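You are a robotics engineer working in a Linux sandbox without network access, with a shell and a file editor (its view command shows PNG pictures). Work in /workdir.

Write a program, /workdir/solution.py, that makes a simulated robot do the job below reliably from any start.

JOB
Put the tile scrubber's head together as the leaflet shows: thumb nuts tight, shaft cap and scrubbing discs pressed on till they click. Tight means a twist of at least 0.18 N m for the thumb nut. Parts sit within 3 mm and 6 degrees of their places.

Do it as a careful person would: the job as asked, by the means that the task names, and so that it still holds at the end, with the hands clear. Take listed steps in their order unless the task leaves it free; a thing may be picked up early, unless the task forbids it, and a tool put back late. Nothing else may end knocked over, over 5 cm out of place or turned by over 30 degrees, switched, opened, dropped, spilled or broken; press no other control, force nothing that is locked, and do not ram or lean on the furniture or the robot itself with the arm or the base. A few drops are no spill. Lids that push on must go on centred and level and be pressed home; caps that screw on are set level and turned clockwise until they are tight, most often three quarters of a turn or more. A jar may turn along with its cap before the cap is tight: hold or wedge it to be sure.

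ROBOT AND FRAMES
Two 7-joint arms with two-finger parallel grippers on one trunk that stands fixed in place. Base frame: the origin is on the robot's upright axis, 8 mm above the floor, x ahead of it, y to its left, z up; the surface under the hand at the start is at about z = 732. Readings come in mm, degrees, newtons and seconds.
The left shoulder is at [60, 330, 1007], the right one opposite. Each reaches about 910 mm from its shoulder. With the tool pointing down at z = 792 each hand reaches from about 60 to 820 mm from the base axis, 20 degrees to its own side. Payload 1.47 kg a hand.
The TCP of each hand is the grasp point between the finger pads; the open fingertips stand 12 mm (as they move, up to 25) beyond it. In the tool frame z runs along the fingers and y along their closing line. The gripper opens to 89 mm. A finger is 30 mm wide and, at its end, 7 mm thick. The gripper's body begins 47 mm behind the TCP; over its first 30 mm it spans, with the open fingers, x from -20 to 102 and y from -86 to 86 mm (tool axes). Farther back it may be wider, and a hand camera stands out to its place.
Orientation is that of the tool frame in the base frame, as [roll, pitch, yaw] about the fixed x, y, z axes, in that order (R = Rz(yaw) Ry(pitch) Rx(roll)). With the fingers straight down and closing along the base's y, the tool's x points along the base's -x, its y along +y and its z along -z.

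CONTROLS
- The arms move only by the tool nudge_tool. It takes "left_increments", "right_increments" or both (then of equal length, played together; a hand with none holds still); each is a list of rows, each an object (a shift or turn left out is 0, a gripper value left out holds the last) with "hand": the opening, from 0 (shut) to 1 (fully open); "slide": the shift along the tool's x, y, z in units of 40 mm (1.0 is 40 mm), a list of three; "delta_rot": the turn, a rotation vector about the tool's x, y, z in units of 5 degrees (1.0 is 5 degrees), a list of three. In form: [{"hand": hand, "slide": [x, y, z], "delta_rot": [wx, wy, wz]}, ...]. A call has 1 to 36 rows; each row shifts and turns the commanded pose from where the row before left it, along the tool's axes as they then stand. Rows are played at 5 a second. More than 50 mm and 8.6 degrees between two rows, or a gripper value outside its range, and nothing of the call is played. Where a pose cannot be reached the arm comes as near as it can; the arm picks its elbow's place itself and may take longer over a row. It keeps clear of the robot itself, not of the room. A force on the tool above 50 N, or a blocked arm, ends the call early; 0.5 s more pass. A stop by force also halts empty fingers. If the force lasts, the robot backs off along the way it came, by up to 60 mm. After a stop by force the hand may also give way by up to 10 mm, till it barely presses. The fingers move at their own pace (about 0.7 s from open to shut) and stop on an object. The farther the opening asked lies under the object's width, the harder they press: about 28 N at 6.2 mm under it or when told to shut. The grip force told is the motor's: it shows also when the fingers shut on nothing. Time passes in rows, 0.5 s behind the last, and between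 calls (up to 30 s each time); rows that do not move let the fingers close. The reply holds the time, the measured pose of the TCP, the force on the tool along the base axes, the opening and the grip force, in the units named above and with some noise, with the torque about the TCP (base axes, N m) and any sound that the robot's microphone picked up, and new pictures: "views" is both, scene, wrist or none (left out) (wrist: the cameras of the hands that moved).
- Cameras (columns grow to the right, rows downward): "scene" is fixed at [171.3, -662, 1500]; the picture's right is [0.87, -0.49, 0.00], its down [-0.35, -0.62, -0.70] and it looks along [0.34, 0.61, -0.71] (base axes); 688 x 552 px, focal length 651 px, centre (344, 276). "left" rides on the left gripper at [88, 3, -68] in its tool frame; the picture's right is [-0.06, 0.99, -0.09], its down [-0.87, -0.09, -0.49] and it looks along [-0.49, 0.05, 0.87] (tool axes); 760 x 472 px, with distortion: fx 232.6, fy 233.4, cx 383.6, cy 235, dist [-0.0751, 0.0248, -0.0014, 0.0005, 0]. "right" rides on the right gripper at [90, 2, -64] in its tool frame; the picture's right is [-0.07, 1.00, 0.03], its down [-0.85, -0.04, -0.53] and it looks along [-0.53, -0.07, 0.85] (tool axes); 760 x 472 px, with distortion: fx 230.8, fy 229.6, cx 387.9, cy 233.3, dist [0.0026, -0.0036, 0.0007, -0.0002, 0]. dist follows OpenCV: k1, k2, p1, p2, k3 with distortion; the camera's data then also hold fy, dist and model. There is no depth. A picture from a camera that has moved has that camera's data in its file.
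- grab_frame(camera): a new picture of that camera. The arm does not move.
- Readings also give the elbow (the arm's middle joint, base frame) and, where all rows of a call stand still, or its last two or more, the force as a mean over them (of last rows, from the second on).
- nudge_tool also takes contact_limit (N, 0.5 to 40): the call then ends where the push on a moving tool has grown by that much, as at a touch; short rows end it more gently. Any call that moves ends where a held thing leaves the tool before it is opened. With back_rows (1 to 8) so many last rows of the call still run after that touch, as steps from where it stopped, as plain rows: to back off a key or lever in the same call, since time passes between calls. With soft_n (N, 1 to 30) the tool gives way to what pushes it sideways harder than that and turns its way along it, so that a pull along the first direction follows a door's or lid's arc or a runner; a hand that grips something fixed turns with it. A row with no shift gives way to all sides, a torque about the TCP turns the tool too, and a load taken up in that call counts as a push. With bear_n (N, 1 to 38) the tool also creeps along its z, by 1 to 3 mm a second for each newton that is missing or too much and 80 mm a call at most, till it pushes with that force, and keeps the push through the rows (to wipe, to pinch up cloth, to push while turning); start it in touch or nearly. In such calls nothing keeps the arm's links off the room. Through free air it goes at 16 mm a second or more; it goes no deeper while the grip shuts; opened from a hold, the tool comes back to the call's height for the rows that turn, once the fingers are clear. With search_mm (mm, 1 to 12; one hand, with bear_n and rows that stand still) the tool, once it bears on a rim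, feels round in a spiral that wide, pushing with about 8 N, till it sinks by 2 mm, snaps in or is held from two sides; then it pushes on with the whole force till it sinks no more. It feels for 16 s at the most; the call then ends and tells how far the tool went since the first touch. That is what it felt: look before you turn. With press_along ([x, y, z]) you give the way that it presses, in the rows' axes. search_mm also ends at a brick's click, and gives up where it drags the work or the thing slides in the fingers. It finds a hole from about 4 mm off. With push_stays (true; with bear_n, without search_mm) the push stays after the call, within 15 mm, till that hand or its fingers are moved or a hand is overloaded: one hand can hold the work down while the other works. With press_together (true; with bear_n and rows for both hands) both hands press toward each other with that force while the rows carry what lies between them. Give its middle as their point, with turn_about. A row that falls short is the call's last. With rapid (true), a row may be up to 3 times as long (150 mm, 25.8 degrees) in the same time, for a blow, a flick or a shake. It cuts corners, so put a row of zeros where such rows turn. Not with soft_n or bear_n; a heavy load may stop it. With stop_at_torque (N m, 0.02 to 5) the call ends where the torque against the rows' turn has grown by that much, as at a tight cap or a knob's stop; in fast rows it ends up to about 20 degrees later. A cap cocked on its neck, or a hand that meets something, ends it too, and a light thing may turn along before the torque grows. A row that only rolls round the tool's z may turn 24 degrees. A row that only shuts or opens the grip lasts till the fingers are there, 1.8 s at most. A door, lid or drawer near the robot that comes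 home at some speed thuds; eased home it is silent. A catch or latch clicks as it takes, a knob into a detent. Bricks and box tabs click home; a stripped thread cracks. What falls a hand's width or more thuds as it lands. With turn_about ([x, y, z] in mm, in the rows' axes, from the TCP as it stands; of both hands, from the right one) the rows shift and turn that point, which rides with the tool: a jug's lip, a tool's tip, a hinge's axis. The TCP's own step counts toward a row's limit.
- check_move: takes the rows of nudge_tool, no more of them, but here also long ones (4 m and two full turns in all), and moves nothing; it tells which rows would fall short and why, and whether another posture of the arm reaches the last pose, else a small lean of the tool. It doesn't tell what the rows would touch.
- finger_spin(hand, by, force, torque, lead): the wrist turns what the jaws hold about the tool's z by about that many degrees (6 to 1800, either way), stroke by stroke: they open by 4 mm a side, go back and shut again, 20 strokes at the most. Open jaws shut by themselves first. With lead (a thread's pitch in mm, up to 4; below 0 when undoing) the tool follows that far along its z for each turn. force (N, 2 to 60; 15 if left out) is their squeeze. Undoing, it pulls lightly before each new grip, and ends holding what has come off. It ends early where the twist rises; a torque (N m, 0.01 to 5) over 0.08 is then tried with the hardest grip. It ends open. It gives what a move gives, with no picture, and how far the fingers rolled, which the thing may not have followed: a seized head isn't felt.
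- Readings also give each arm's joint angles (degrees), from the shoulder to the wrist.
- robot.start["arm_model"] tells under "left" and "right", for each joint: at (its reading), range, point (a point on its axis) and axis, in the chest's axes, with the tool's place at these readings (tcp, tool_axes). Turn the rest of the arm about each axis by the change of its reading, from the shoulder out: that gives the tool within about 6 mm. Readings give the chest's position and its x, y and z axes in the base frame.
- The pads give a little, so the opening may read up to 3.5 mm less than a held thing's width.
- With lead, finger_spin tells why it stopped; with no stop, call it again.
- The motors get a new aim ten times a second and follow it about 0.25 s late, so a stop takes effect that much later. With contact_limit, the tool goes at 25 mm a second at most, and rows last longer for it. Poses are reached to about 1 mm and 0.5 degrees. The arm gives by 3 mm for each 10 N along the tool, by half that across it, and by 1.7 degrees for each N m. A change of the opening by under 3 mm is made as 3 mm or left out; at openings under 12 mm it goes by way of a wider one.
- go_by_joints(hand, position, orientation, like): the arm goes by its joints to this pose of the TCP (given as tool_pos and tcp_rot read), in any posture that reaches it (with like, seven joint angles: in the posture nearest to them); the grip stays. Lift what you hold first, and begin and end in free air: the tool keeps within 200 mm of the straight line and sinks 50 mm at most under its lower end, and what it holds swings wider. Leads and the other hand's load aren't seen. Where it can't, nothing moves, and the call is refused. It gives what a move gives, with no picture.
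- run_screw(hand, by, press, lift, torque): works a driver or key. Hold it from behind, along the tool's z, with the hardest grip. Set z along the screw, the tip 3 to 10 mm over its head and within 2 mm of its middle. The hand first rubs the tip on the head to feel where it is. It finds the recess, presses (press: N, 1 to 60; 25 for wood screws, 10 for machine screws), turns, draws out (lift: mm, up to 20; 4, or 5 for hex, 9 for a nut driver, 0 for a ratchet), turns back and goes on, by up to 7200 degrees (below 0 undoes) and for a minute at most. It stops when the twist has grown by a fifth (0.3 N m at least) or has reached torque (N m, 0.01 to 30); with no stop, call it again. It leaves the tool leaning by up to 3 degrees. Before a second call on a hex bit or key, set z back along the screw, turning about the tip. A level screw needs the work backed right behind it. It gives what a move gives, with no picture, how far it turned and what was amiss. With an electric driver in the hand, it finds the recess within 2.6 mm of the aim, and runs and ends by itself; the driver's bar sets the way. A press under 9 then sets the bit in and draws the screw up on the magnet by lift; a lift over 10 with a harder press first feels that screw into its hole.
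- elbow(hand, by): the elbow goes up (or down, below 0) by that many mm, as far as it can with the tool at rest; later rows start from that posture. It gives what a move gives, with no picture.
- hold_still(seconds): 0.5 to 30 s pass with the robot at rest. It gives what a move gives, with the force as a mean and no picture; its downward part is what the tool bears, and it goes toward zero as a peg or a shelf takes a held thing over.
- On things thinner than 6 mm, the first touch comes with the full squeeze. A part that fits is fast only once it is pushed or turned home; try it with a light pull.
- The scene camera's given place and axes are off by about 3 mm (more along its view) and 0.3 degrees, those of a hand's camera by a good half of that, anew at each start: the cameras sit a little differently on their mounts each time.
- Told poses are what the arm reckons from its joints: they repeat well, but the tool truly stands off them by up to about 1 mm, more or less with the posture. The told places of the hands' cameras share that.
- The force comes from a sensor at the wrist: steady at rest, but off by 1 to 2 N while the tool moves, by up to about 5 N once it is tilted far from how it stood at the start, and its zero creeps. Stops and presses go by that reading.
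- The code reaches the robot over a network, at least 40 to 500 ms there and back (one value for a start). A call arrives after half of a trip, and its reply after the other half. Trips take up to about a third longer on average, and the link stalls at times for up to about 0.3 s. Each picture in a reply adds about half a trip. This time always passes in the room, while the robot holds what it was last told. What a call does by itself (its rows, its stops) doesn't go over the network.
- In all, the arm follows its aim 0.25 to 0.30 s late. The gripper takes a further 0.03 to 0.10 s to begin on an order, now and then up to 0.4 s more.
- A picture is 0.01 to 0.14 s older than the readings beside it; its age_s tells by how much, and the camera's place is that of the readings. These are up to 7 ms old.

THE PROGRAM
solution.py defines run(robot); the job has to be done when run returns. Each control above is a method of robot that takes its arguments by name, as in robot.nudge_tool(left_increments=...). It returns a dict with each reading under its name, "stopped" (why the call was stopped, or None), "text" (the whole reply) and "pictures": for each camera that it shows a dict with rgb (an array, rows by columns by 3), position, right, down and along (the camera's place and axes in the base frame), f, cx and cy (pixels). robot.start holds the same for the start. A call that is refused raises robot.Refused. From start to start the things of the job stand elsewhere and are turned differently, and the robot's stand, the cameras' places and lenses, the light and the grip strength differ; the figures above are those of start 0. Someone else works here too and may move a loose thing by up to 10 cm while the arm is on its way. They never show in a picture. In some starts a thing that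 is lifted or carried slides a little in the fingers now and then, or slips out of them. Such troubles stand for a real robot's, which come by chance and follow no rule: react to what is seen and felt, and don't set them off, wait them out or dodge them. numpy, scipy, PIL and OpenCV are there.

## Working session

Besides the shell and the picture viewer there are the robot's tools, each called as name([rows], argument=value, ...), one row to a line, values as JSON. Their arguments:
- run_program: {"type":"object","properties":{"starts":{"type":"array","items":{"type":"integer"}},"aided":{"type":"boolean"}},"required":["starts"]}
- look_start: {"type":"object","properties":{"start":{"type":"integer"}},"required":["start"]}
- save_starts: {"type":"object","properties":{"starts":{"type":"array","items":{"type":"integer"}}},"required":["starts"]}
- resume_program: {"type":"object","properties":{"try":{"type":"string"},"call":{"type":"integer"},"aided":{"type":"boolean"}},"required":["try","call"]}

Start 0 reads:
t: 0.0
left_tool_pos: [353.6, 298.4, 1101.1]
left_tcp_rot: [180.0, 0.0, -179.9]
left_contact_force: [0.0, 0.0, 0.0]
left_wrist_torque: [0.0, 0.0, 0.0]
left_grip_width: 88.9
left_finger_force: 0.0
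left_joint angles: [-59.0, -51.4, 37.1, 123.9, 28.6, 99.8, 151.6]
left_elbow: [-16.9, 140.1, 1221.9]
right_tool_pos: [384.8, -72.8, 1076.2]
right_tcp_rot: [-180.0, 0.0, -180.0]
right_contact_force: [0.0, 0.0, 0.0]
right_wrist_torque: [0.0, 0.0, 0.0]
right_grip_width: 88.9
right_finger_force: 0.2
right_joint angles: [42.3, -12.6, -3.5, 112.3, -0.7, 80.3, -140.9]
right_elbow: [52.9, -341.0, 1303.9]
chest position: [0.1, -0.1, 1007.1]
chest axes: [[1.0, -0.0002, 0.0], [0.0002, 1.0, 0.0], [0.0, 0.0, 1.0]]
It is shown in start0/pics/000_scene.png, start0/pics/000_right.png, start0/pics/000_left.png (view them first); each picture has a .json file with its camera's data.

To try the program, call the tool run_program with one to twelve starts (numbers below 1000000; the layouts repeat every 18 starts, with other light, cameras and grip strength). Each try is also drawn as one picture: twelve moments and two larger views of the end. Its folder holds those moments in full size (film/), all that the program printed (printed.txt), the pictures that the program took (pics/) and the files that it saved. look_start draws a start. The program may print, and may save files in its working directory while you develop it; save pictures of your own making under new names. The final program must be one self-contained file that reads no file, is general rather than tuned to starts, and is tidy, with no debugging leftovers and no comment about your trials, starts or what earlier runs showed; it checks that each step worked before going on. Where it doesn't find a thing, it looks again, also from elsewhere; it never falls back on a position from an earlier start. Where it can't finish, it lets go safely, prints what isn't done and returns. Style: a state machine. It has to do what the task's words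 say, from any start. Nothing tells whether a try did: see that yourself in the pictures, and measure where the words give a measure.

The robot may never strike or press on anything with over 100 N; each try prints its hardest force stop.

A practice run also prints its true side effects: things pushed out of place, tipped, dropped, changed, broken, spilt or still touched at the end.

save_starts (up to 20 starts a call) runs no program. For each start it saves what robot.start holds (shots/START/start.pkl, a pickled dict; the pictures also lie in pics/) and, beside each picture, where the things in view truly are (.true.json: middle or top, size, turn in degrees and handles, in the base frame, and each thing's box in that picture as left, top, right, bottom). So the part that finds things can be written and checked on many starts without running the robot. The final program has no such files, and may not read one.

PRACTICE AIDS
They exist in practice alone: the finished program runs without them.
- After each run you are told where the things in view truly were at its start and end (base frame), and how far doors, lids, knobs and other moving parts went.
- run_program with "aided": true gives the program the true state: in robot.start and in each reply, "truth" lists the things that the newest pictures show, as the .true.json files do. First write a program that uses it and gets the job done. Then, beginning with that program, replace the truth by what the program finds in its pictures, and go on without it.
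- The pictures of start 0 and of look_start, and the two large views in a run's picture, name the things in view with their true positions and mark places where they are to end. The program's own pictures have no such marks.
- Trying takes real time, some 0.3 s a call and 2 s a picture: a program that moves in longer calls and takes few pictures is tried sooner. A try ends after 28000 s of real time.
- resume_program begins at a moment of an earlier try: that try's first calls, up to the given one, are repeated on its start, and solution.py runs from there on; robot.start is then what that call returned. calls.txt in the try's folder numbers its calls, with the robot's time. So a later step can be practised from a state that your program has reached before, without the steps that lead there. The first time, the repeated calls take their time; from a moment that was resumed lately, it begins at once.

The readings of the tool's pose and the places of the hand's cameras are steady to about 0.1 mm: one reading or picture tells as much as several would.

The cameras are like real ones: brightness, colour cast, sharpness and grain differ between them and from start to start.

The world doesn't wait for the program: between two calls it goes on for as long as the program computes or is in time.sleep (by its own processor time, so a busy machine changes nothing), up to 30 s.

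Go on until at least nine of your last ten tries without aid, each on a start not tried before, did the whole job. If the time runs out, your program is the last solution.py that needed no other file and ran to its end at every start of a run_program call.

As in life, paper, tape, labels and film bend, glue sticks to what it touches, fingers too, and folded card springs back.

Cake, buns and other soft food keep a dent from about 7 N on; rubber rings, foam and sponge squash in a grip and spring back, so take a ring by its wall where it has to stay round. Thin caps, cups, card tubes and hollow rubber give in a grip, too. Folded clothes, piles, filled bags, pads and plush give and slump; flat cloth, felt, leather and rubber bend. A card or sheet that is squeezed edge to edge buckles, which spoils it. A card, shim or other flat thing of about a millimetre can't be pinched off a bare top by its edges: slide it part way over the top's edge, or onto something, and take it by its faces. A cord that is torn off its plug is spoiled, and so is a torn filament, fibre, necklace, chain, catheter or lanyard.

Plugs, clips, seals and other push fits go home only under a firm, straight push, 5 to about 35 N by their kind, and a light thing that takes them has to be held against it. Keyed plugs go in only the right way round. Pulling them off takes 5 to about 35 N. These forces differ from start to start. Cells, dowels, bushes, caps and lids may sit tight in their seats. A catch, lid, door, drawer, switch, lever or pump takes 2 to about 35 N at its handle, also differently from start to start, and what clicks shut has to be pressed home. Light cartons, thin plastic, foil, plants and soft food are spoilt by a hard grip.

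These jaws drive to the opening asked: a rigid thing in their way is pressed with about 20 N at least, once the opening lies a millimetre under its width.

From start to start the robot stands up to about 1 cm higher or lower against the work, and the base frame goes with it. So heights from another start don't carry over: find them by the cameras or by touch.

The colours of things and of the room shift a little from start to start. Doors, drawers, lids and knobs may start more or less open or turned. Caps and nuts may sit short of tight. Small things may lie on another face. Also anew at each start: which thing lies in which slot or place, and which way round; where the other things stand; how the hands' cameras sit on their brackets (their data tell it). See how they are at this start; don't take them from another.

```bash
cd /workdir; ls -laR . | head -50; cat start0/pics/*.json; nproc; free -g
```

```text
.:
total 16
drwxr-xr-x  4 agent agent 4096 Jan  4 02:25 .
drwxr-xr-x 22 root  root  4096 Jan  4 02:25 ..
drwxr-xr-x  2 agent agent 4096 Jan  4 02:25 pics
drwxr-xr-x  3 agent agent 4096 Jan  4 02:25 start0

./pics:
total 8
drwxr-xr-x 2 agent agent 4096 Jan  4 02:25 .
drwxr-xr-x 4 agent agent 4096 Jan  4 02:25 ..

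./start0:
total 12
drwxr-xr-x 3 agent agent 4096 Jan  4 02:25 .
drwxr-xr-x 4 agent agent 4096 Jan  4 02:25 ..
drwxr-xr-x 2 agent agent 4096 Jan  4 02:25 pics

./start0/pics:
total 1576
drwxr-xr-x 2 agent agent   4096 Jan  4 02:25 .
drwxr-xr-x 3 agent agent   4096 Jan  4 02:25 ..
-rw-r--r-- 1 agent agent    275 Jan  1  1970 000_left.json
-rw-r--r-- 1 agent agent 500257 Jan  1  1970 000_left.png
-rw-r--r-- 1 agent agent    277 Jan  1  1970 000_right.json
-rw-r--r-- 1 agent agent 522974 Jan  1  1970 000_right.png
-rw-r--r-- 1 agent agent    196 Jan  1  1970 000_scene.json
-rw-r--r-- 1 agent agent 561608 Jan  1  1970 000_scene.png
{"position": [265.5, 300.1, 1168.9], "right": [0.0548, 0.9946, 0.0878], "down": [0.8699, -0.0908, 0.4848], "along": [0.4901, 0.0498, -0.8703], "f": 232.6, "cx": 383.6, "cy": 235.0, "fy": 233.4, "dist": [-0.0751, 0.0248, -0.0014, 0.0005, 0], "model": "radial", "age_s": 0.035}{"position": [295.3, -71.1, 1141.3], "right": [0.0732, 0.9967, -0.0339], "down": [0.8477, -0.0442, 0.5288], "along": [0.5255, -0.0675, -0.8481], "f": 230.8, "cx": 387.9, "cy": 233.3, "fy": 229.6, "dist": [0.0026, -0.0036, 0.0007, -0.0002, 0], "model": "radial", "age_s": 0.033}{"position": [171.3, -662.0, 1500.0], "right": [0.8737, -0.4864, 0.0], "down": [-0.346, -0.6215, -0.7029], "along": [0.3419, 0.6141, -0.7113], "f": 651.0, "cx": 344.0, "cy": 276.0, "age_s": 0.021}2
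               total        used        free      shared  buff/cache   available
Mem:               3           0           3           0           0           3
Swap:              0           0           0
```

View /workdir/start0/pics/000_scene.png

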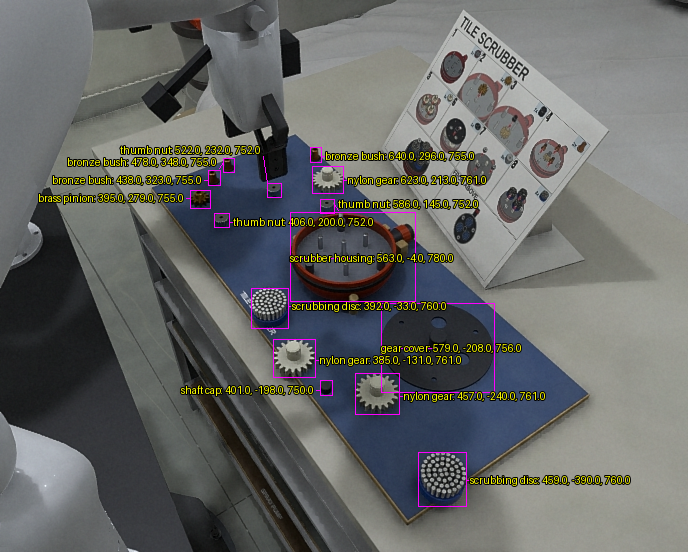

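View /workdir/start0/pics/000_right.png

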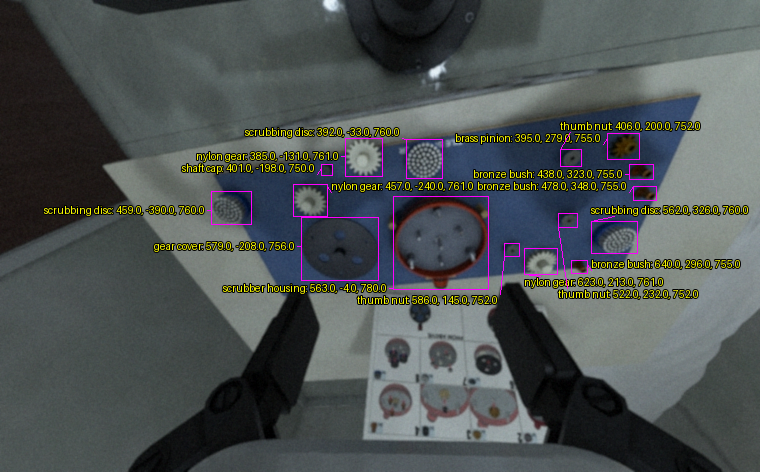

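View /workdir/start0/pics/000_left.png

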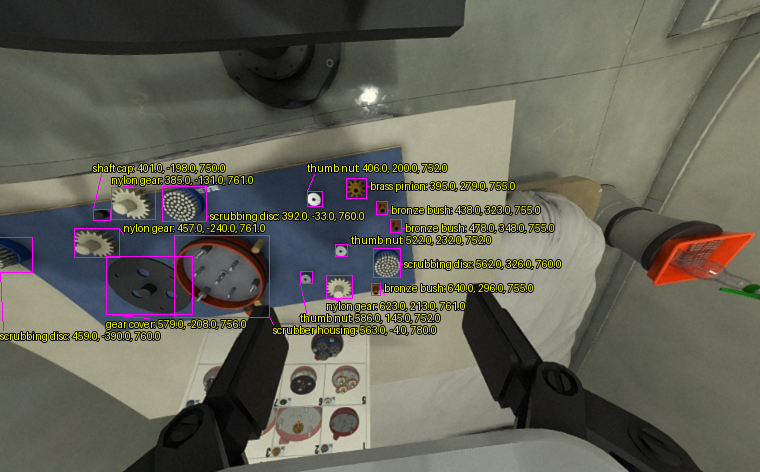

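save_starts(starts=[0,1,2,3,4,5,6,7,8,9,10,11,12,13,14,15,16,17])

```text
shots/0: start.pkl, pics/000_scene.true.json, pics/000_right.true.json, pics/000_left.true.json
shots/1: start.pkl, pics/000_scene.true.json, pics/000_right.true.json, pics/000_left.true.json
shots/2: start.pkl, pics/000_scene.true.json, pics/000_right.true.json, pics/000_left.true.json
shots/3: start.pkl, pics/000_scene.true.json, pics/000_right.true.json, pics/000_left.true.json
shots/4: start.pkl, pics/000_scene.true.json, pics/000_right.true.json, pics/000_left.true.json
shots/5: start.pkl, pics/000_scene.true.json, pics/000_right.true.json, pics/000_left.true.json
shots/6: start.pkl, pics/000_scene.true.json, pics/000_right.true.json, pics/000_left.true.json
shots/7: start.pkl, pics/000_scene.true.json, pics/000_right.true.json, pics/000_left.true.json
shots/8: start.pkl, pics/000_scene.true.json, pics/000_right.true.json, pics/000_left.true.json
shots/9: start.pkl, pics/000_scene.true.json, pics/000_right.true.json, pics/000_left.true.json
shots/10: start.pkl, pics/000_scene.true.json, pics/000_right.true.json, pics/000_left.true.json
shots/11: start.pkl, pics/000_scene.true.json, pics/000_right.true.json, pics/000_left.true.json
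shots/12: start.pkl, pics/000_scene.true.json, pics/000_right.true.json, pics/000_left.true.json
shots/13: start.pkl, pics/000_scene.true.json, pics/000_right.true.json, pics/000_left.true.json
shots/14: start.pkl, pics/000_scene.true.json, pics/000_right.true.json, pics/000_left.true.json
shots/15: start.pkl, pics/000_scene.true.json, pics/000_right.true.json, pics/000_left.true.json
shots/16: start.pkl, pics/000_scene.true.json, pics/000_right.true.json, pics/000_left.true.json
shots/17: start.pkl, pics/000_scene.true.json, pics/000_right.true.json, pics/000_left.true.json
```

```bash
cd /workdir; ls -R shots | head -40; cat shots/0/pics/*scene.true.json; python3 -c "import cv2,scipy,numpy,sys;print(cv2.__version__,scipy.__version__,numpy.__version__,sys.version)"; pip list 2>/dev/null
```

```text
shots:
0
1
10
11
12
13
14
15
16
17
2
3
4
5
6
7
8
9

shots/0:
pics
start.pkl

shots/0/pics:
000_left.json
000_left.png
000_left.true.json
000_right.json
000_right.png
000_right.true.json
000_scene.json
000_scene.png
000_scene.true.json

shots/1:
pics
start.pkl

shots/1/pics:
{"time_s": 0.0, "things": [{"name": "brass pinion", "centre": [395.0, 279.0, 755.0], "size": [35.0, 34.0, 22.0], "yaw": 0.0, "tilt": 0, "foot_top_z": [744.0, 766.0], "box": [190, 190, 210, 208]}, {"name": "gear cover", "centre": [579.0, -208.0, 756.0], "size": [164.0, 164.0, 23.0], "yaw": 81.0, "tilt": 0, "foot_top_z": [744.0, 767.0], "box": [381, 303, 494, 392]}, {"name": "bronze bush", "centre": [438.0, 323.0, 755.0], "size": [22.0, 22.0, 22.0], "yaw": 176.0, "tilt": 0, "foot_top_z": [744.0, 766.0], "box": [208, 170, 220, 185]}, {"name": "nylon gear", "centre": [457.0, -240.0, 761.0], "size": [59.0, 59.0, 34.0], "yaw": 87.0, "tilt": 0, "foot_top_z": [744.0, 778.0], "box": [355, 373, 399, 414]}, {"name":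 "bronze bush", "centre": [640.0, 296.0, 755.0], "size": [22.0, 22.0, 22.0], "yaw": 140.0, "tilt": 0, "foot_top_z": [744.0, 766.0], "box": [310, 147, 321, 162]}, {"name": "nylon gear", "centre": [623.0, 213.0, 761.0], "size": [59.0, 59.0, 34.0], "yaw": -133.0, "tilt": 0, "foot_top_z": [744.0, 778.0], "box": [312, 166, 343, 193]}, {"name": "bronze bush", "centre": [478.0, 348.0, 755.0], "size": [22.0, 22.0, 22.0], "yaw": 34.0, "tilt": 0, "foot_top_z": [744.0, 766.0], "box": [223, 158, 234, 172]}, {"name": "nylon gear", "centre": [385.0, -131.0, 761.0], "size": [59.0, 59.0, 34.0], "yaw": -179.0, "tilt": 0, "foot_top_z": [744.0, 778.0], "box": [273, 339, 315, 377]}, {"name": "shaft cap", "centre": [401.0, -198.0, 750.0], "size": [16.0, 16.0, 12.0], "yaw": -70.0, "tilt": 0, "foot_top_z": [744.0, 756.0], "box": [320, 380, 332, 395]}, {"name": "thumb nut", "centre": [406.0, 200.0, 752.0], "size": [26.0, 26.0, 16.0], "yaw": 73.0, "tilt": 0, "foot_top_z": [744.0, 760.0], "box": [214, 213, 229, 227]}, {"name": "scrubbing disc", "centre": [562.0, 326.0, 760.0], "size": [56.0, 56.0, 31.0], "yaw": -84.0, "tilt": 0, "foot_top_z": [744.0, 775.0]}, {"name": "thumb nut", "centre": [522.0, 232.0, 752.0], "size": [26.0, 26.0, 16.0], "yaw": -156.0, "tilt": 0, "foot_top_z": [744.0, 760.0], "box": [267, 183, 281, 197]}, {"name": "scrubbing disc", "centre": [392.0, -33.0, 760.0], "size": [56.0, 56.0, 31.0], "yaw": -101.0, "tilt": 0, "foot_top_z": [744.0, 775.0], "box": [251, 288, 288, 328]}, {"name": "thumb nut", "centre": [586.0, 145.0, 752.0], "size": [26.0, 26.0, 16.0], "yaw": 126.0, "tilt": 0, "foot_top_z": [744.0, 760.0], "box": [320, 199, 334, 213]}, {"name": "scrubbing disc", "centre": [459.0, -390.0, 760.0], "size": [56.0, 56.0, 31.0], "yaw": -154.0, "tilt": 0, "foot_top_z": [744.0, 775.0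], "box": [418, 452, 466, 506]}, {"name": "scrubber housing", "centre": [563.0, -4.0, 780.0], "size": [164.0, 217.0, 71.0], "yaw": -85.0, "tilt": 0, "foot_top_z": [744.0, 815.0], "box": [290, 212, 415, 301]}]}4.12.0 1.16.1 2.3.5 3.13.15 (main, Aug  5 2026, 12:25:43) [GCC 15.3.0]
```

```bash
cd /workdir; cat > summ.py <<'E'
import json,pickle,sys
for s in range(18):
    th={}
    for c in ['scene','right','left']:
        for t in json.load(open(f'shots/{s}/pics/000_{c}.true.json'))['things']:
            th[(t['name'],tuple(t['centre']))]=t
    st=pickle.load(open(f'shots/{s}/start.pkl','rb'))
    print(s,len(th),st['left_tool_pos'],st['left_tcp_rot'],st['right_tool_pos'],st['right_tcp_rot'],st['pictures']['scene']['position'])
    print('   '+'; '.join(f"{t['name'].split()[-1]} {[int(v) for v in t['centre']]} y{int(t['yaw'])}"+(f" tilt{t['tilt']}" if t['tilt'] else '') for k,t in sorted(th.items())))
    print('   ',sorted({(t['name'].split()[-1],tuple(t['size'])) for t in th.values()}))
print({k:(v if k not in('pictures',) else None) for k,v in st.items()})
print({k:v for k,v in st['pictures']['left'].items() if k!='rgb'})
E
python3 summ.py; python3 -c "
from PIL import Image
W=Image.new('RGB',(688*3,552*2))
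for i in range(6):
    W.paste(Image.open(f'shots/{i}/pics/000_scene.png'),(688*(i%3),552*(i//3)))
W.save('m.png')
Image.open('shots/0/pics/000_scene.png').crop((370,0,620,290)).resize((1000,1160),Image.LANCZOS).save('l.png')
"
```

```text
0 16 [353.6, 298.4, 1101.1] [180.0, 0.0, -179.9] [384.8, -72.8, 1076.2] [-180.0, 0.0, -180.0] [ 171.3 -662.  1500. ]
   pinion [395, 279, 755] y0; bush [438, 323, 755] y176; bush [478, 348, 755] y34; bush [640, 296, 755] y140; cover [579, -208, 756] y81; gear [385, -131, 761] y-179; gear [457, -240, 761] y87; gear [623, 213, 761] y-133; housing [563, -4, 780] y-85; disc [392, -33, 760] y-101; disc [459, -390, 760] y-154; disc [562, 326, 760] y-84; cap [401, -198, 750] y-70; nut [406, 200, 752] y73; nut [522, 232, 752] y-156; nut [586, 145, 752] y126
    [('bush', (22.0, 22.0, 22.0)), ('cap', (16.0, 16.0, 12.0)), ('cover', (164.0, 164.0, 23.0)), ('disc', (56.0, 56.0, 31.0)), ('gear', (59.0, 59.0, 34.0)), ('housing', (164.0, 217.0, 71.0)), ('nut', (26.0, 26.0, 16.0)), ('pinion', (35.0, 34.0, 22.0))]
1 16 [246.6, 684.5, 1025.7] [180.0, 0.0, 180.0] [462.9, -1.3, 1065.2] [180.0, 0.0, 180.0] [  77.4  336.7 1973.8]
   pinion [343, 329, 768] y-149; bush [368, 164, 768] y-134; bush [482, 184, 768] y-49; bush [564, -133, 768] y29; cover [585, -322, 769] y-56; gear [310, 73, 771] y165 tilt21; gear [403, -270, 774] y85; gear [463, 250, 774] y-151; housing [531, -30, 793] y-86; disc [355, -80, 773] y31; disc [362, -169, 773] y-34; disc [476, 332, 773] y64; cap [551, 270, 763] y169; nut [365, 211, 765] y0; nut [495, 128, 765] y120; nut [568, 299, 765] y115
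    [('bush', (22.0, 22.0, 22.0)), ('cap', (16.0, 16.0, 12.0)), ('cover', (164.0, 164.0, 23.0)), ('disc', (56.0, 56.0, 31.0)), ('gear', (59.0, 59.0, 34.0)), ('housing', (164.0, 217.0, 71.0)), ('nut', (26.0, 26.0, 16.0)), ('pinion', (35.0, 34.0, 22.0))]
2 16 [373.5, 429.0, 1102.7] [-180.0, 0.0, 179.9] [510.5, 9.1, 1045.5] [-180.0, 0.0, 179.9] [   9.7  143.5 2140.5]
   pinion [394, 35, 760] y-55; bush [397, 421, 760] y36; bush [436, 379, 760] y-65; bush [479, 415, 760] y105; cover [645, -114, 760] y61; gear [399, -25, 766] y-179; gear [411, 106, 766] y-55; gear [416, -141, 766] y-25; housing [589, 74, 784] y-87; disc [554, 312, 764] y-179; disc [628, 398, 764] y-152; disc [667, 248, 764] y-163; cap [394, 201, 755] y62; nut [418, 320, 757] y6; nut [441, 443, 757] y135; nut [594, 457, 757] y-132
    [('bush', (22.0, 22.0, 22.0)), ('cap', (16.0, 16.0, 12.0)), ('cover', (164.0, 164.0, 23.0)), ('disc', (56.0, 56.0, 31.0)), ('gear', (59.0, 59.0, 34.0)), ('housing', (164.0, 217.0, 71.0)), ('nut', (26.0, 26.0, 16.0)), ('pinion', (35.0, 34.0, 22.0))]
3 16 [396.4, 239.3, 1109.0] [179.9, 0.0, -179.9] [454.5, -85.6, 1028.7] [180.0, 0.0, -179.9] [ 212.  -238.2 2184. ]
   pinion [500, 370, 768] y1; bush [464, 308, 768] y-31; bush [656, 244, 768] y-113; bush [686, 146, 768] y7; cover [701, -266, 769] y63; gear [508, -400, 774] y-57; gear [542, -236, 774] y-6; gear [636, 335, 774] y-154; housing [644, -2, 793] y-84; disc [458, 10, 773] y84; disc [478, -82, 773] y151; disc [582, 177, 773] y14; cap [698, -115, 763] y-34; nut [424, 352, 765] y125; nut [450, 139, 765] y165; nut [721, 262, 765] y172
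    [('bush', (22.0, 22.0, 22.0)), ('cap', (16.0, 16.0, 12.0)), ('cover', (164.0, 164.0, 23.0)), ('disc', (56.0, 56.0, 31.0)), ('gear', (59.0, 59.0, 34.0)), ('housing', (164.0, 217.0, 71.0)), ('nut', (26.0, 26.0, 16.0)), ('pinion', (35.0, 34.0, 22.0))]
4 16 [413.3, 207.8, 1057.1] [180.0, 0.0, -180.0] [453.9, -90.9, 1013.1] [180.0, 0.0, -180.0] [ 125.3 -297.8 2131.2]
   pinion [389, 235, 764] y-158; bush [462, 243, 764] y95; bush [518, 358, 764] y66; bush [616, 288, 764] y20; cover [613, -287, 765] y1; gear [480, -142, 770] y96; gear [541, 156, 770] y-49; gear [595, 372, 770] y160; housing [591, -14, 789] y-86; disc [409, -226, 769] y-37; disc [425, -13, 769] y-12; disc [452, -334, 769] y35; cap [622, 165, 759] y59; nut [371, 296, 761] y65; nut [453, 286, 761] y-32; nut [620, 201, 761] y144
    [('bush', (22.0, 22.0, 22.0)), ('cap', (16.0, 16.0, 12.0)), ('cover', (164.0, 164.0, 23.0)), ('disc', (56.0, 56.0, 31.0)), ('gear', (59.0, 59.0, 34.0)), ('housing', (164.0, 217.0, 71.0)), ('nut', (26.0, 26.0, 16.0)), ('pinion', (35.0, 34.0, 22.0))]
5 16 [361.5, 151.3, 1114.8] [-179.9, 0.1, 180.0] [423.8, -185.6, 1012.5] [-179.9, 0.0, -179.9] [ 132.1 -357.8 2130. ]
   pinion [398, 50, 772] y-62; bush [421, -99, 772] y-98; bush [647, 181, 772] y-28; bush [681, 339, 765] y-145 tilt35; cover [603, -247, 773] y-167; gear [388, -17, 778] y-178; gear [426, 390, 778] y89; gear [491, -342, 778] y-89; housing [568, 41, 797] y-86; disc [515, 404, 777] y36; disc [608, -73, 777] y-26; disc [641, 289, 777] y156; cap [575, 224, 767] y37; nut [344, 221, 762] y51 tilt66; nut [471, 233, 769] y109; nut [615, 342, 769] y1
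    [('bush', (22.0, 22.0, 22.0)), ('cap', (16.0, 16.0, 12.0)), ('cover', (164.0, 164.0, 23.0)), ('disc', (56.0, 56.0, 31.0)), ('gear', (59.0, 59.0, 34.0)), ('housing', (164.0, 217.0, 71.0)), ('nut', (26.0, 26.0, 16.0)), ('pinion', (35.0, 34.0, 22.0))]
6 16 [457.6, 328.8, 1042.0] [-180.0, 0.0, -179.9] [462.9, -18.0, 1063.0] [180.0, 0.1, -180.0] [ 272.9   73.6 1813.7]
   pinion [439, 105, 756] y-148; bush [392, 87, 756] y-162; bush [514, 205, 756] y25; bush [552, 224, 756] y110; cover [564, -203, 756] y-55; gear [372, -276, 762] y127; gear [442, 246, 762] y-47; gear [622, 111, 762] y64; housing [580, 4, 780] y-93; disc [390, -143, 760] y165; disc [443, -393, 756] y-23 tilt20; disc [620, 336, 760] y134; cap [396, -66, 751] y-5; nut [415, 320, 753] y127; nut [421, 13, 753] y173; nut [486, 346, 753] y-63
    [('bush', (22.0, 22.0, 22.0)), ('cap', (16.0, 16.0, 12.0)), ('cover', (164.0, 164.0, 23.0)), ('disc', (56.0, 56.0, 31.0)), ('gear', (59.0, 59.0, 34.0)), ('housing', (164.0, 217.0, 71.0)), ('nut', (26.0, 26.0, 16.0)), ('pinion', (35.0, 34.0, 22.0))]
7 16 [423.8, 480.7, 1006.1] [-180.0, 0.0, -180.0] [546.0, -61.7, 1041.9] [180.0, 0.1, -179.9] [ 229.3  315.7 1819. ]
   pinion [544, 385, 757] y-116; bush [415, 271, 757] y-141; bush [422, 86, 757] y130; bush [728, 226, 757] y-147; cover [634, -225, 758] y-125; gear [548, 265, 763] y32; gear [646, 181, 763] y-17; gear [656, 398, 763] y91; housing [624, 20, 782] y-87; disc [452, -87, 762] y-4; disc [464, -203, 762] y48; disc [475, -307, 762] y-172; cap [504, 178, 752] y81; nut [445, 357, 754] y107; nut [491, 380, 754] y130; nut [701, 314, 754] y59
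    [('bush', (22.0, 22.0, 22.0)), ('cap', (16.0, 16.0, 12.0)), ('cover', (164.0, 164.0, 23.0)), ('disc', (56.0, 56.0, 31.0)), ('gear', (59.0, 59.0, 34.0)), ('housing', (164.0, 217.0, 71.0)), ('nut', (26.0, 26.0, 16.0)), ('pinion', (35.0, 34.0, 22.0))]
8 16 [477.3, 307.7, 1030.2] [180.0, 0.1, -180.0] [379.3, -98.2, 1102.5] [180.0, 0.0, 180.0] [ 410.5 -123.1 1856.2]
   pinion [462, 203, 760] y157; bush [512, 134, 760] y158; bush [543, 259, 760] y-100; bush [719, 168, 760] y99; cover [649, -257, 761] y83; gear [464, -315, 766] y173; gear [567, -98, 766] y64; gear [681, -101, 766] y130; housing [648, 38, 785] y-87; disc [494, 11, 765] y-95; disc [558, 413, 765] y-30; disc [622, 271, 765] y35; cap [416, -132, 745] y-31 tilt90; nut [437, 394, 757] y36; nut [577, 138, 757] y74; nut [764, 273, 750] y75 tilt62
    [('bush', (22.0, 22.0, 22.0)), ('cap', (16.0, 16.0, 12.0)), ('cover', (164.0, 164.0, 23.0)), ('disc', (56.0, 56.0, 31.0)), ('gear', (59.0, 59.0, 34.0)), ('housing', (164.0, 217.0, 71.0)), ('nut', (26.0, 26.0, 16.0)), ('pinion', (35.0, 34.0, 22.0))]
9 16 [418.2, 387.2, 1100.0] [180.0, 0.0, -179.9] [389.2, -43.0, 1066.9] [180.0, 0.0, -180.0] [ 198.4  -74.2 1853.2]
   pinion [599, 80, 767] y30; bush [306, 160, 767] y30; bush [420, 268, 767] y134; bush [485, 162, 767] y-110; cover [518, -300, 767] y71; gear [299, -42, 770] y-32 tilt24; gear [347, -258, 773] y-96; gear [603, 209, 773] y65; housing [510, -49, 791] y-87; disc [299, -137, 767] y-133 tilt20; disc [348, -395, 771] y-30; disc [430, 320, 771] y-138; cap [296, 26, 750] y-102; nut [302, 217, 764] y-61; nut [344, 306, 764] y-152; nut [403, 98, 764] y-35
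    [('bush', (22.0, 22.0, 22.0)), ('cap', (16.0, 16.0, 12.0)), ('cover', (164.0, 164.0, 23.0)), ('disc', (56.0, 56.0, 31.0)), ('gear', (59.0, 59.0, 34.0)), ('housing', (164.0, 217.0, 71.0)), ('nut', (26.0, 26.0, 16.0)), ('pinion', (35.0, 34.0, 22.0))]
10 16 [425.7, 182.0, 1040.5] [-180.0, 0.0, 180.0] [422.3, -189.0, 1035.4] [-180.0, 0.0, 180.0] [ 232.7  768.7 1239.7]
   pinion [484, -367, 770] y16; bush [490, -95, 770] y-152; bush [663, 316, 770] y-97; bush [672, 206, 770] y42; cover [671, -350, 771] y-157; gear [478, -190, 776] y-141; gear [483, -266, 776] y0; gear [613, 142, 776] y-20; housing [647, -49, 795] y-84; disc [492, 86, 775] y54; disc [584, 249, 775] y-175; disc [728, 144, 775] y122; cap [452, -81, 765] y6; nut [420, 239, 767] y65; nut [439, 179, 767] y-142; nut [462, 287, 767] y36
    [('bush', (22.0, 22.0, 22.0)), ('cap', (16.0, 16.0, 12.0)), ('cover', (164.0, 164.0, 23.0)), ('disc', (56.0, 56.0, 31.0)), ('gear', (59.0, 59.0, 34.0)), ('housing', (164.0, 217.0, 71.0)), ('nut', (26.0, 26.0, 16.0)), ('pinion', (35.0, 34.0, 22.0))]
11 16 [365.4, 285.4, 1086.2] [179.9, 0.1, 179.9] [456.8, -73.5, 1016.9] [-179.9, 0.0, -180.0] [ 411.  -127.  1830.1]
   pinion [449, 58, 765] y163; bush [472, 206, 765] y-91; bush [562, 309, 765] y-158; bush [765, 240, 765] y165; cover [637, -292, 765] y26; gear [492, -132, 771] y48; gear [561, -404, 771] y-111; gear [637, 80, 771] y164; housing [647, -60, 789] y-92; disc [461, -221, 769] y-59; disc [680, 253, 769] y-75; disc [754, 177, 769] y-5; cap [532, -186, 760] y-158; nut [533, 239, 762] y-103; nut [589, 123, 762] y-31; nut [720, 68, 762] y-68
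    [('bush', (22.0, 22.0, 22.0)), ('cap', (16.0, 16.0, 12.0)), ('cover', (164.0, 164.0, 23.0)), ('disc', (56.0, 56.0, 31.0)), ('gear', (59.0, 59.0, 34.0)), ('housing', (164.0, 217.0, 71.0)), ('nut', (26.0, 26.0, 16.0)), ('pinion', (35.0, 34.0, 22.0))]
12 16 [434.0, 312.5, 1015.3] [180.0, 0.1, 180.0] [448.3, -115.7, 1052.6] [-180.0, 0.0, 179.9] [  43.5  191.9 2121.7]
   pinion [604, 138, 766] y41; bush [346, 97, 766] y-163; bush [373, 47, 766] y-105; bush [455, 242, 766] y25; cover [512, -318, 766] y145; gear [340, -286, 772] y-36; gear [509, 81, 772] y42; gear [613, 229, 772] y80; housing [519, -92, 790] y-94; disc [329, -100, 770] y-51; disc [363, -434, 770] y-82; disc [517, 150, 770] y115; cap [354, -166, 761] y-20; nut [328, -24, 763] y-2; nut [333, 267, 754] y-156 tilt57; nut [509, 266, 763] y35
    [('bush', (22.0, 22.0, 22.0)), ('cap', (16.0, 16.0, 12.0)), ('cover', (164.0, 164.0, 23.0)), ('disc', (56.0, 56.0, 31.0)), ('gear', (59.0, 59.0, 34.0)), ('housing', (164.0, 217.0, 71.0)), ('nut', (26.0, 26.0, 16.0)), ('pinion', (35.0, 34.0, 22.0))]
13 16 [401.0, 505.8, 1027.9] [179.8, -0.2, 179.8] [462.8, 12.9, 1050.8] [-180.0, 0.0, 179.9] [ 278.7   80.7 1807.3]
   pinion [442, 375, 754] y152; bush [575, 394, 754] y73; bush [662, 400, 754] y50; bush [728, 264, 754] y118; cover [647, -156, 754] y106; gear [528, 247, 760] y-62; gear [584, 298, 760] y146; gear [701, 464, 760] y154; housing [638, 107, 778] y-86; disc [430, -1, 754] y-39 tilt20; disc [439, 110, 758] y-48; disc [484, -257, 758] y-72; cap [635, 470, 749] y87; nut [415, 233, 741] y72 tilt23; nut [505, 421, 751] y166; nut [593, 473, 751] y-129
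    [('bush', (22.0, 22.0, 22.0)), ('cap', (16.0, 16.0, 12.0)), ('cover', (164.0, 164.0, 23.0)), ('disc', (56.0, 56.0, 31.0)), ('gear', (59.0, 59.0, 34.0)), ('housing', (164.0, 217.0, 71.0)), ('nut', (26.0, 26.0, 16.0)), ('pinion', (35.0, 34.0, 22.0))]
14 16 [385.8, 255.9, 1055.1] [180.0, 0.1, 179.9] [445.0, -128.1, 1038.8] [-180.0, 0.0, -180.0] [  49.5  101.5 1828.3]
   pinion [303, 62, 771] y-178; bush [353, 475, 757] y-26 tilt104; bush [424, 184, 771] y-95; bush [475, 287, 771] y-73; cover [450, -168, 772] y161; gear [265, -260, 777] y-156; gear [473, 430, 777] y-57; gear [601, 321, 773] y13 tilt18; housing [460, 58, 796] y-91; disc [265, -125, 776] y98; disc [290, -8, 776] y-67; disc [301, 262, 776] y-145; cap [358, -108, 766] y-18; nut [278, 431, 768] y157; nut [370, 242, 768] y114; nut [386, 437, 768] y-27
    [('bush', (22.0, 22.0, 22.0)), ('cap', (16.0, 16.0, 12.0)), ('cover', (164.0, 164.0, 23.0)), ('disc', (56.0, 56.0, 31.0)), ('gear', (59.0, 59.0, 34.0)), ('housing', (164.0, 217.0, 71.0)), ('nut', (26.0, 26.0, 16.0)), ('pinion', (35.0, 34.0, 22.0))]
15 16 [392.0, 245.8, 1117.7] [-180.0, 0.0, -180.0] [381.4, -87.9, 1107.9] [-180.0, 0.0, 179.9] [ 170.2 -159.8 1844.6]
   pinion [315, -24, 771] y65; bush [306, 257, 771] y77; bush [385, 288, 771] y87; bush [581, 298, 771] y-93; cover [514, -320, 772] y-11; gear [349, -137, 777] y-172; gear [454, 135, 777] y20; gear [483, 330, 777] y-56; housing [495, -37, 796] y-92; disc [299, -392, 776] y-32; disc [333, -307, 776] y8; disc [562, 183, 776] y82; cap [574, 99, 766] y-105; nut [286, 38, 760] y-130 tilt56; nut [314, 115, 768] y-58; nut [472, 189, 768] y-128
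    [('bush', (22.0, 22.0, 22.0)), ('cap', (16.0, 16.0, 12.0)), ('cover', (164.0, 164.0, 23.0)), ('disc', (56.0, 56.0, 31.0)), ('gear', (59.0, 59.0, 34.0)), ('housing', (164.0, 217.0, 71.0)), ('nut', (26.0, 26.0, 16.0)), ('pinion', (35.0, 34.0, 22.0))]
16 16 [386.6, 63.2, 1108.5] [-180.0, 0.0, -179.9] [348.6, -304.4, 1102.9] [-180.0, -0.1, 180.0] [ 349.  -287.6 1810.6]
   pinion [467, 129, 759] y-43; bush [413, 61, 752] y84 tilt39; bush [471, 28, 759] y-179; bush [504, 7, 759] y45; cover [590, -395, 760] y44; gear [458, -394, 765] y168; gear [599, 171, 765] y126; gear [701, 1, 765] y147; housing [603, -187, 784] y-96; disc [348, -542, 760] y-92 tilt19; disc [456, -280, 764] y62; disc [593, -37, 764] y-156; cap [408, -27, 742] y-150; nut [433, -227, 756] y-138; nut [502, 203, 756] y-83; nut [718, 124, 756] y-108
    [('bush', (22.0, 22.0, 22.0)), ('cap', (16.0, 16.0, 12.0)), ('cover', (164.0, 164.0, 23.0)), ('disc', (56.0, 56.0, 31.0)), ('gear', (59.0, 59.0, 34.0)), ('housing', (164.0, 217.0, 71.0)), ('nut', (26.0, 26.0, 16.0)), ('pinion', (35.0, 34.0, 22.0))]
17 16 [455.4, 280.0, 1016.9] [-179.8, 0.1, -179.8] [380.1, -94.6, 1107.0] [179.9, 0.0, 179.9] [ 216.8  -98.3 1884.4]
   pinion [607, 41, 762] y27; bush [343, 88, 762] y55; bush [478, 54, 762] y174; bush [489, 138, 762] y-177; cover [527, -409, 762] y-47; gear [309, -383, 768] y-145; gear [380, 211, 768] y26; gear [486, -5, 768] y103; housing [491, -137, 786] y-92; disc [296, -521, 766] y-47; disc [318, -157, 766] y126; disc [519, 234, 766] y91; cap [313, -104, 757] y154; nut [289, 169, 751] y-150 tilt66; nut [338, 37, 759] y-118; nut [441, 268, 751] y3 tilt90
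    [('bush', (22.0, 22.0, 22.0)), ('cap', (16.0, 16.0, 12.0)), ('cover', (164.0, 164.0, 23.0)), ('disc', (56.0, 56.0, 31.0)), ('gear', (59.0, 59.0, 34.0)), ('housing', (164.0, 217.0, 71.0)), ('nut', (26.0, 26.0, 16.0)), ('pinion', (35.0, 34.0, 22.0))]
{'stopped': None, 'text': 't: 0.0\nleft_tool_pos: [455.4, 280.0, 1016.9]\nleft_tcp_rot: [-179.8, 0.1, -179.8]\nleft_contact_force: [0.0, 0.0, 0.0]\nleft_wrist_torque: [0.0, 0.0, 0.0]\nleft_grip_width: 88.8\nleft_finger_force: 0.1\nleft_joint angles: [70.6, -28.2, -53.0, 123.6, -22.9, 75.3, -152.7]\nleft_elbow: [62.8, 448.1, 1279.9]\nright_tool_pos: [380.1, -94.6, 1107.0]\nright_tcp_rot: [179.9, 0.0, 179.9]\nright_contact_force: [0.0, 0.0, 0.0]\nright_wrist_torque: [0.0, 0.0, 0.0]\nright_grip_width: 88.8\nright_finger_force: 0.0\nright_joint angles: [47.7, -15.5, -9.6, 109.8, -2.5, 85.5, -141.3]\nright_elbow: [46.9, -357.0, 1302.9]\nchest position: [-0.0, 0.1, 1006.8]\nchest axes: [[1.0, 0.0, 0.0], [0.0, 1.0, 0.0], [0.0, 0.0, 1.0]]', 't': 0.0, 'left_tool_pos': [455.4, 280.0, 1016.9], 'left_tcp_rot': [-179.8, 0.1, -179.8], 'left_contact_force': [0.0, 0.0, 0.0], 'left_wrist_torque': [0.0, 0.0, 0.0], 'left_grip_width': 88.8, 'left_finger_force': 0.1, 'left_joint angles': [70.6, -28.2, -53.0, 123.6, -22.9, 75.3, -152.7], 'left_elbow': [62.8, 448.1, 1279.9], 'right_tool_pos': [380.1, -94.6, 1107.0], 'right_tcp_rot': [179.9, 0.0, 179.9], 'right_contact_force': [0.0, 0.0, 0.0], 'right_wrist_torque': [0.0, 0.0, 0.0], 'right_grip_width': 88.8, 'right_finger_force': 0.0, 'right_joint angles': [47.7, -15.5, -9.6, 109.8, -2.5, 85.5, -141.3], 'right_elbow': [46.9, -357.0, 1302.9], 'chest position': [-0.0, 0.1, 1006.8], 'chest axes': [[1.0, 0.0, 0.0], [0.0, 1.0, 0.0], [0.0, 0.0, 1.0]], 'pictures': None, 'arm_model': {'left': {'at': [70.62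, -28.25, -53.0, 123.61, -22.86, 75.29, -152.66], 'range': [[-175.0, 175.0], [-116.0, 118.0], [-175.0, 175.0], [-3.0, 181.0], [-175.0, 175.0], [-95.0, 178.0], [-175.0, 175.0]], 'point': [[60.0, 330.0, 0.0], [60.0, 330.0, 0.0], [14.0, 460.8, 258.1], [62.8, 448.5, 273.1], [387.3, 315.5, 256.4], [387.3, 315.5, 256.4], [455.2, 280.5, 159.7]], 'axis': [[0.0, 0.0, -1.0], [0.9433, 0.3319, 0.0], [0.1571, -0.4465, -0.8809], [0.3342, 0.8634, -0.378], [-0.8609, 0.4429, 0.2503], [0.457, 0.8895, -0.0021], [-0.0023, 0.0035, 1.0]], 'slides': [False, False, False, False, False, False, False], 'tcp': [455.5, 279.9, 9.9], 'tool_axes': [[-1.0, -0.0027, -0.0022], [-0.0027, 1.0, -0.0035], [0.0023, -0.0035, -1.0]]}, 'right': {'at': [47.74, -15.51, -9.6, 109.77, -2.54, 85.48, -141.26], 'range': [[-175.0, 175.0], [-116.0, 118.0], [-175.0, 175.0], [-3.0, 181.0], [-175.0, 175.0], [-95.0, 178.0], [-175.0, 175.0]], 'point': [[60.0, -330.0, 0.0], [60.0, -330.0, 0.0], [7.3, -388.0, 282.3], [47.3, -357.0, 296.2], [320.8, -142.5, 346.7], [320.8, -142.5, 346.7], [380.2, -94.9, 249.8]], 'axis': [[0.0, 0.0, 1.0], [-0.7401, 0.6725, 0.0], [-0.1798, -0.1979, 0.9636], [-0.6216, 0.782, 0.0446], [0.7783, 0.6231, -0.0778], [-0.6249, 0.7807, 0.0004], [0.0005, 0.001, -1.0]], 'slides': [False, False, False, False, False, False, False], 'tcp': [380.2, -94.7, 100.0], 'tool_axes': [[-1.0, 0.0012, -0.0005], [0.0012, 1.0, 0.001], [0.0005, 0.001, -1.0]]}}}
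{'position': array([ 363.4,  284.6, 1085. ]), 'right': array([-0.0109,  0.9984, -0.0554]), 'down': array([0.8819, 0.0357, 0.4701]), 'along': array([ 0.4713, -0.0437, -0.8809]), 'f': 253.9, 'cx': 366.6, 'cy': 237.8, 'fy': 254.6, 'dist': array([-0.071 ,  0.0332,  0.0004,  0.0003,  0.    ]), 'model': 'radial', 'age_s': 0.02}
```

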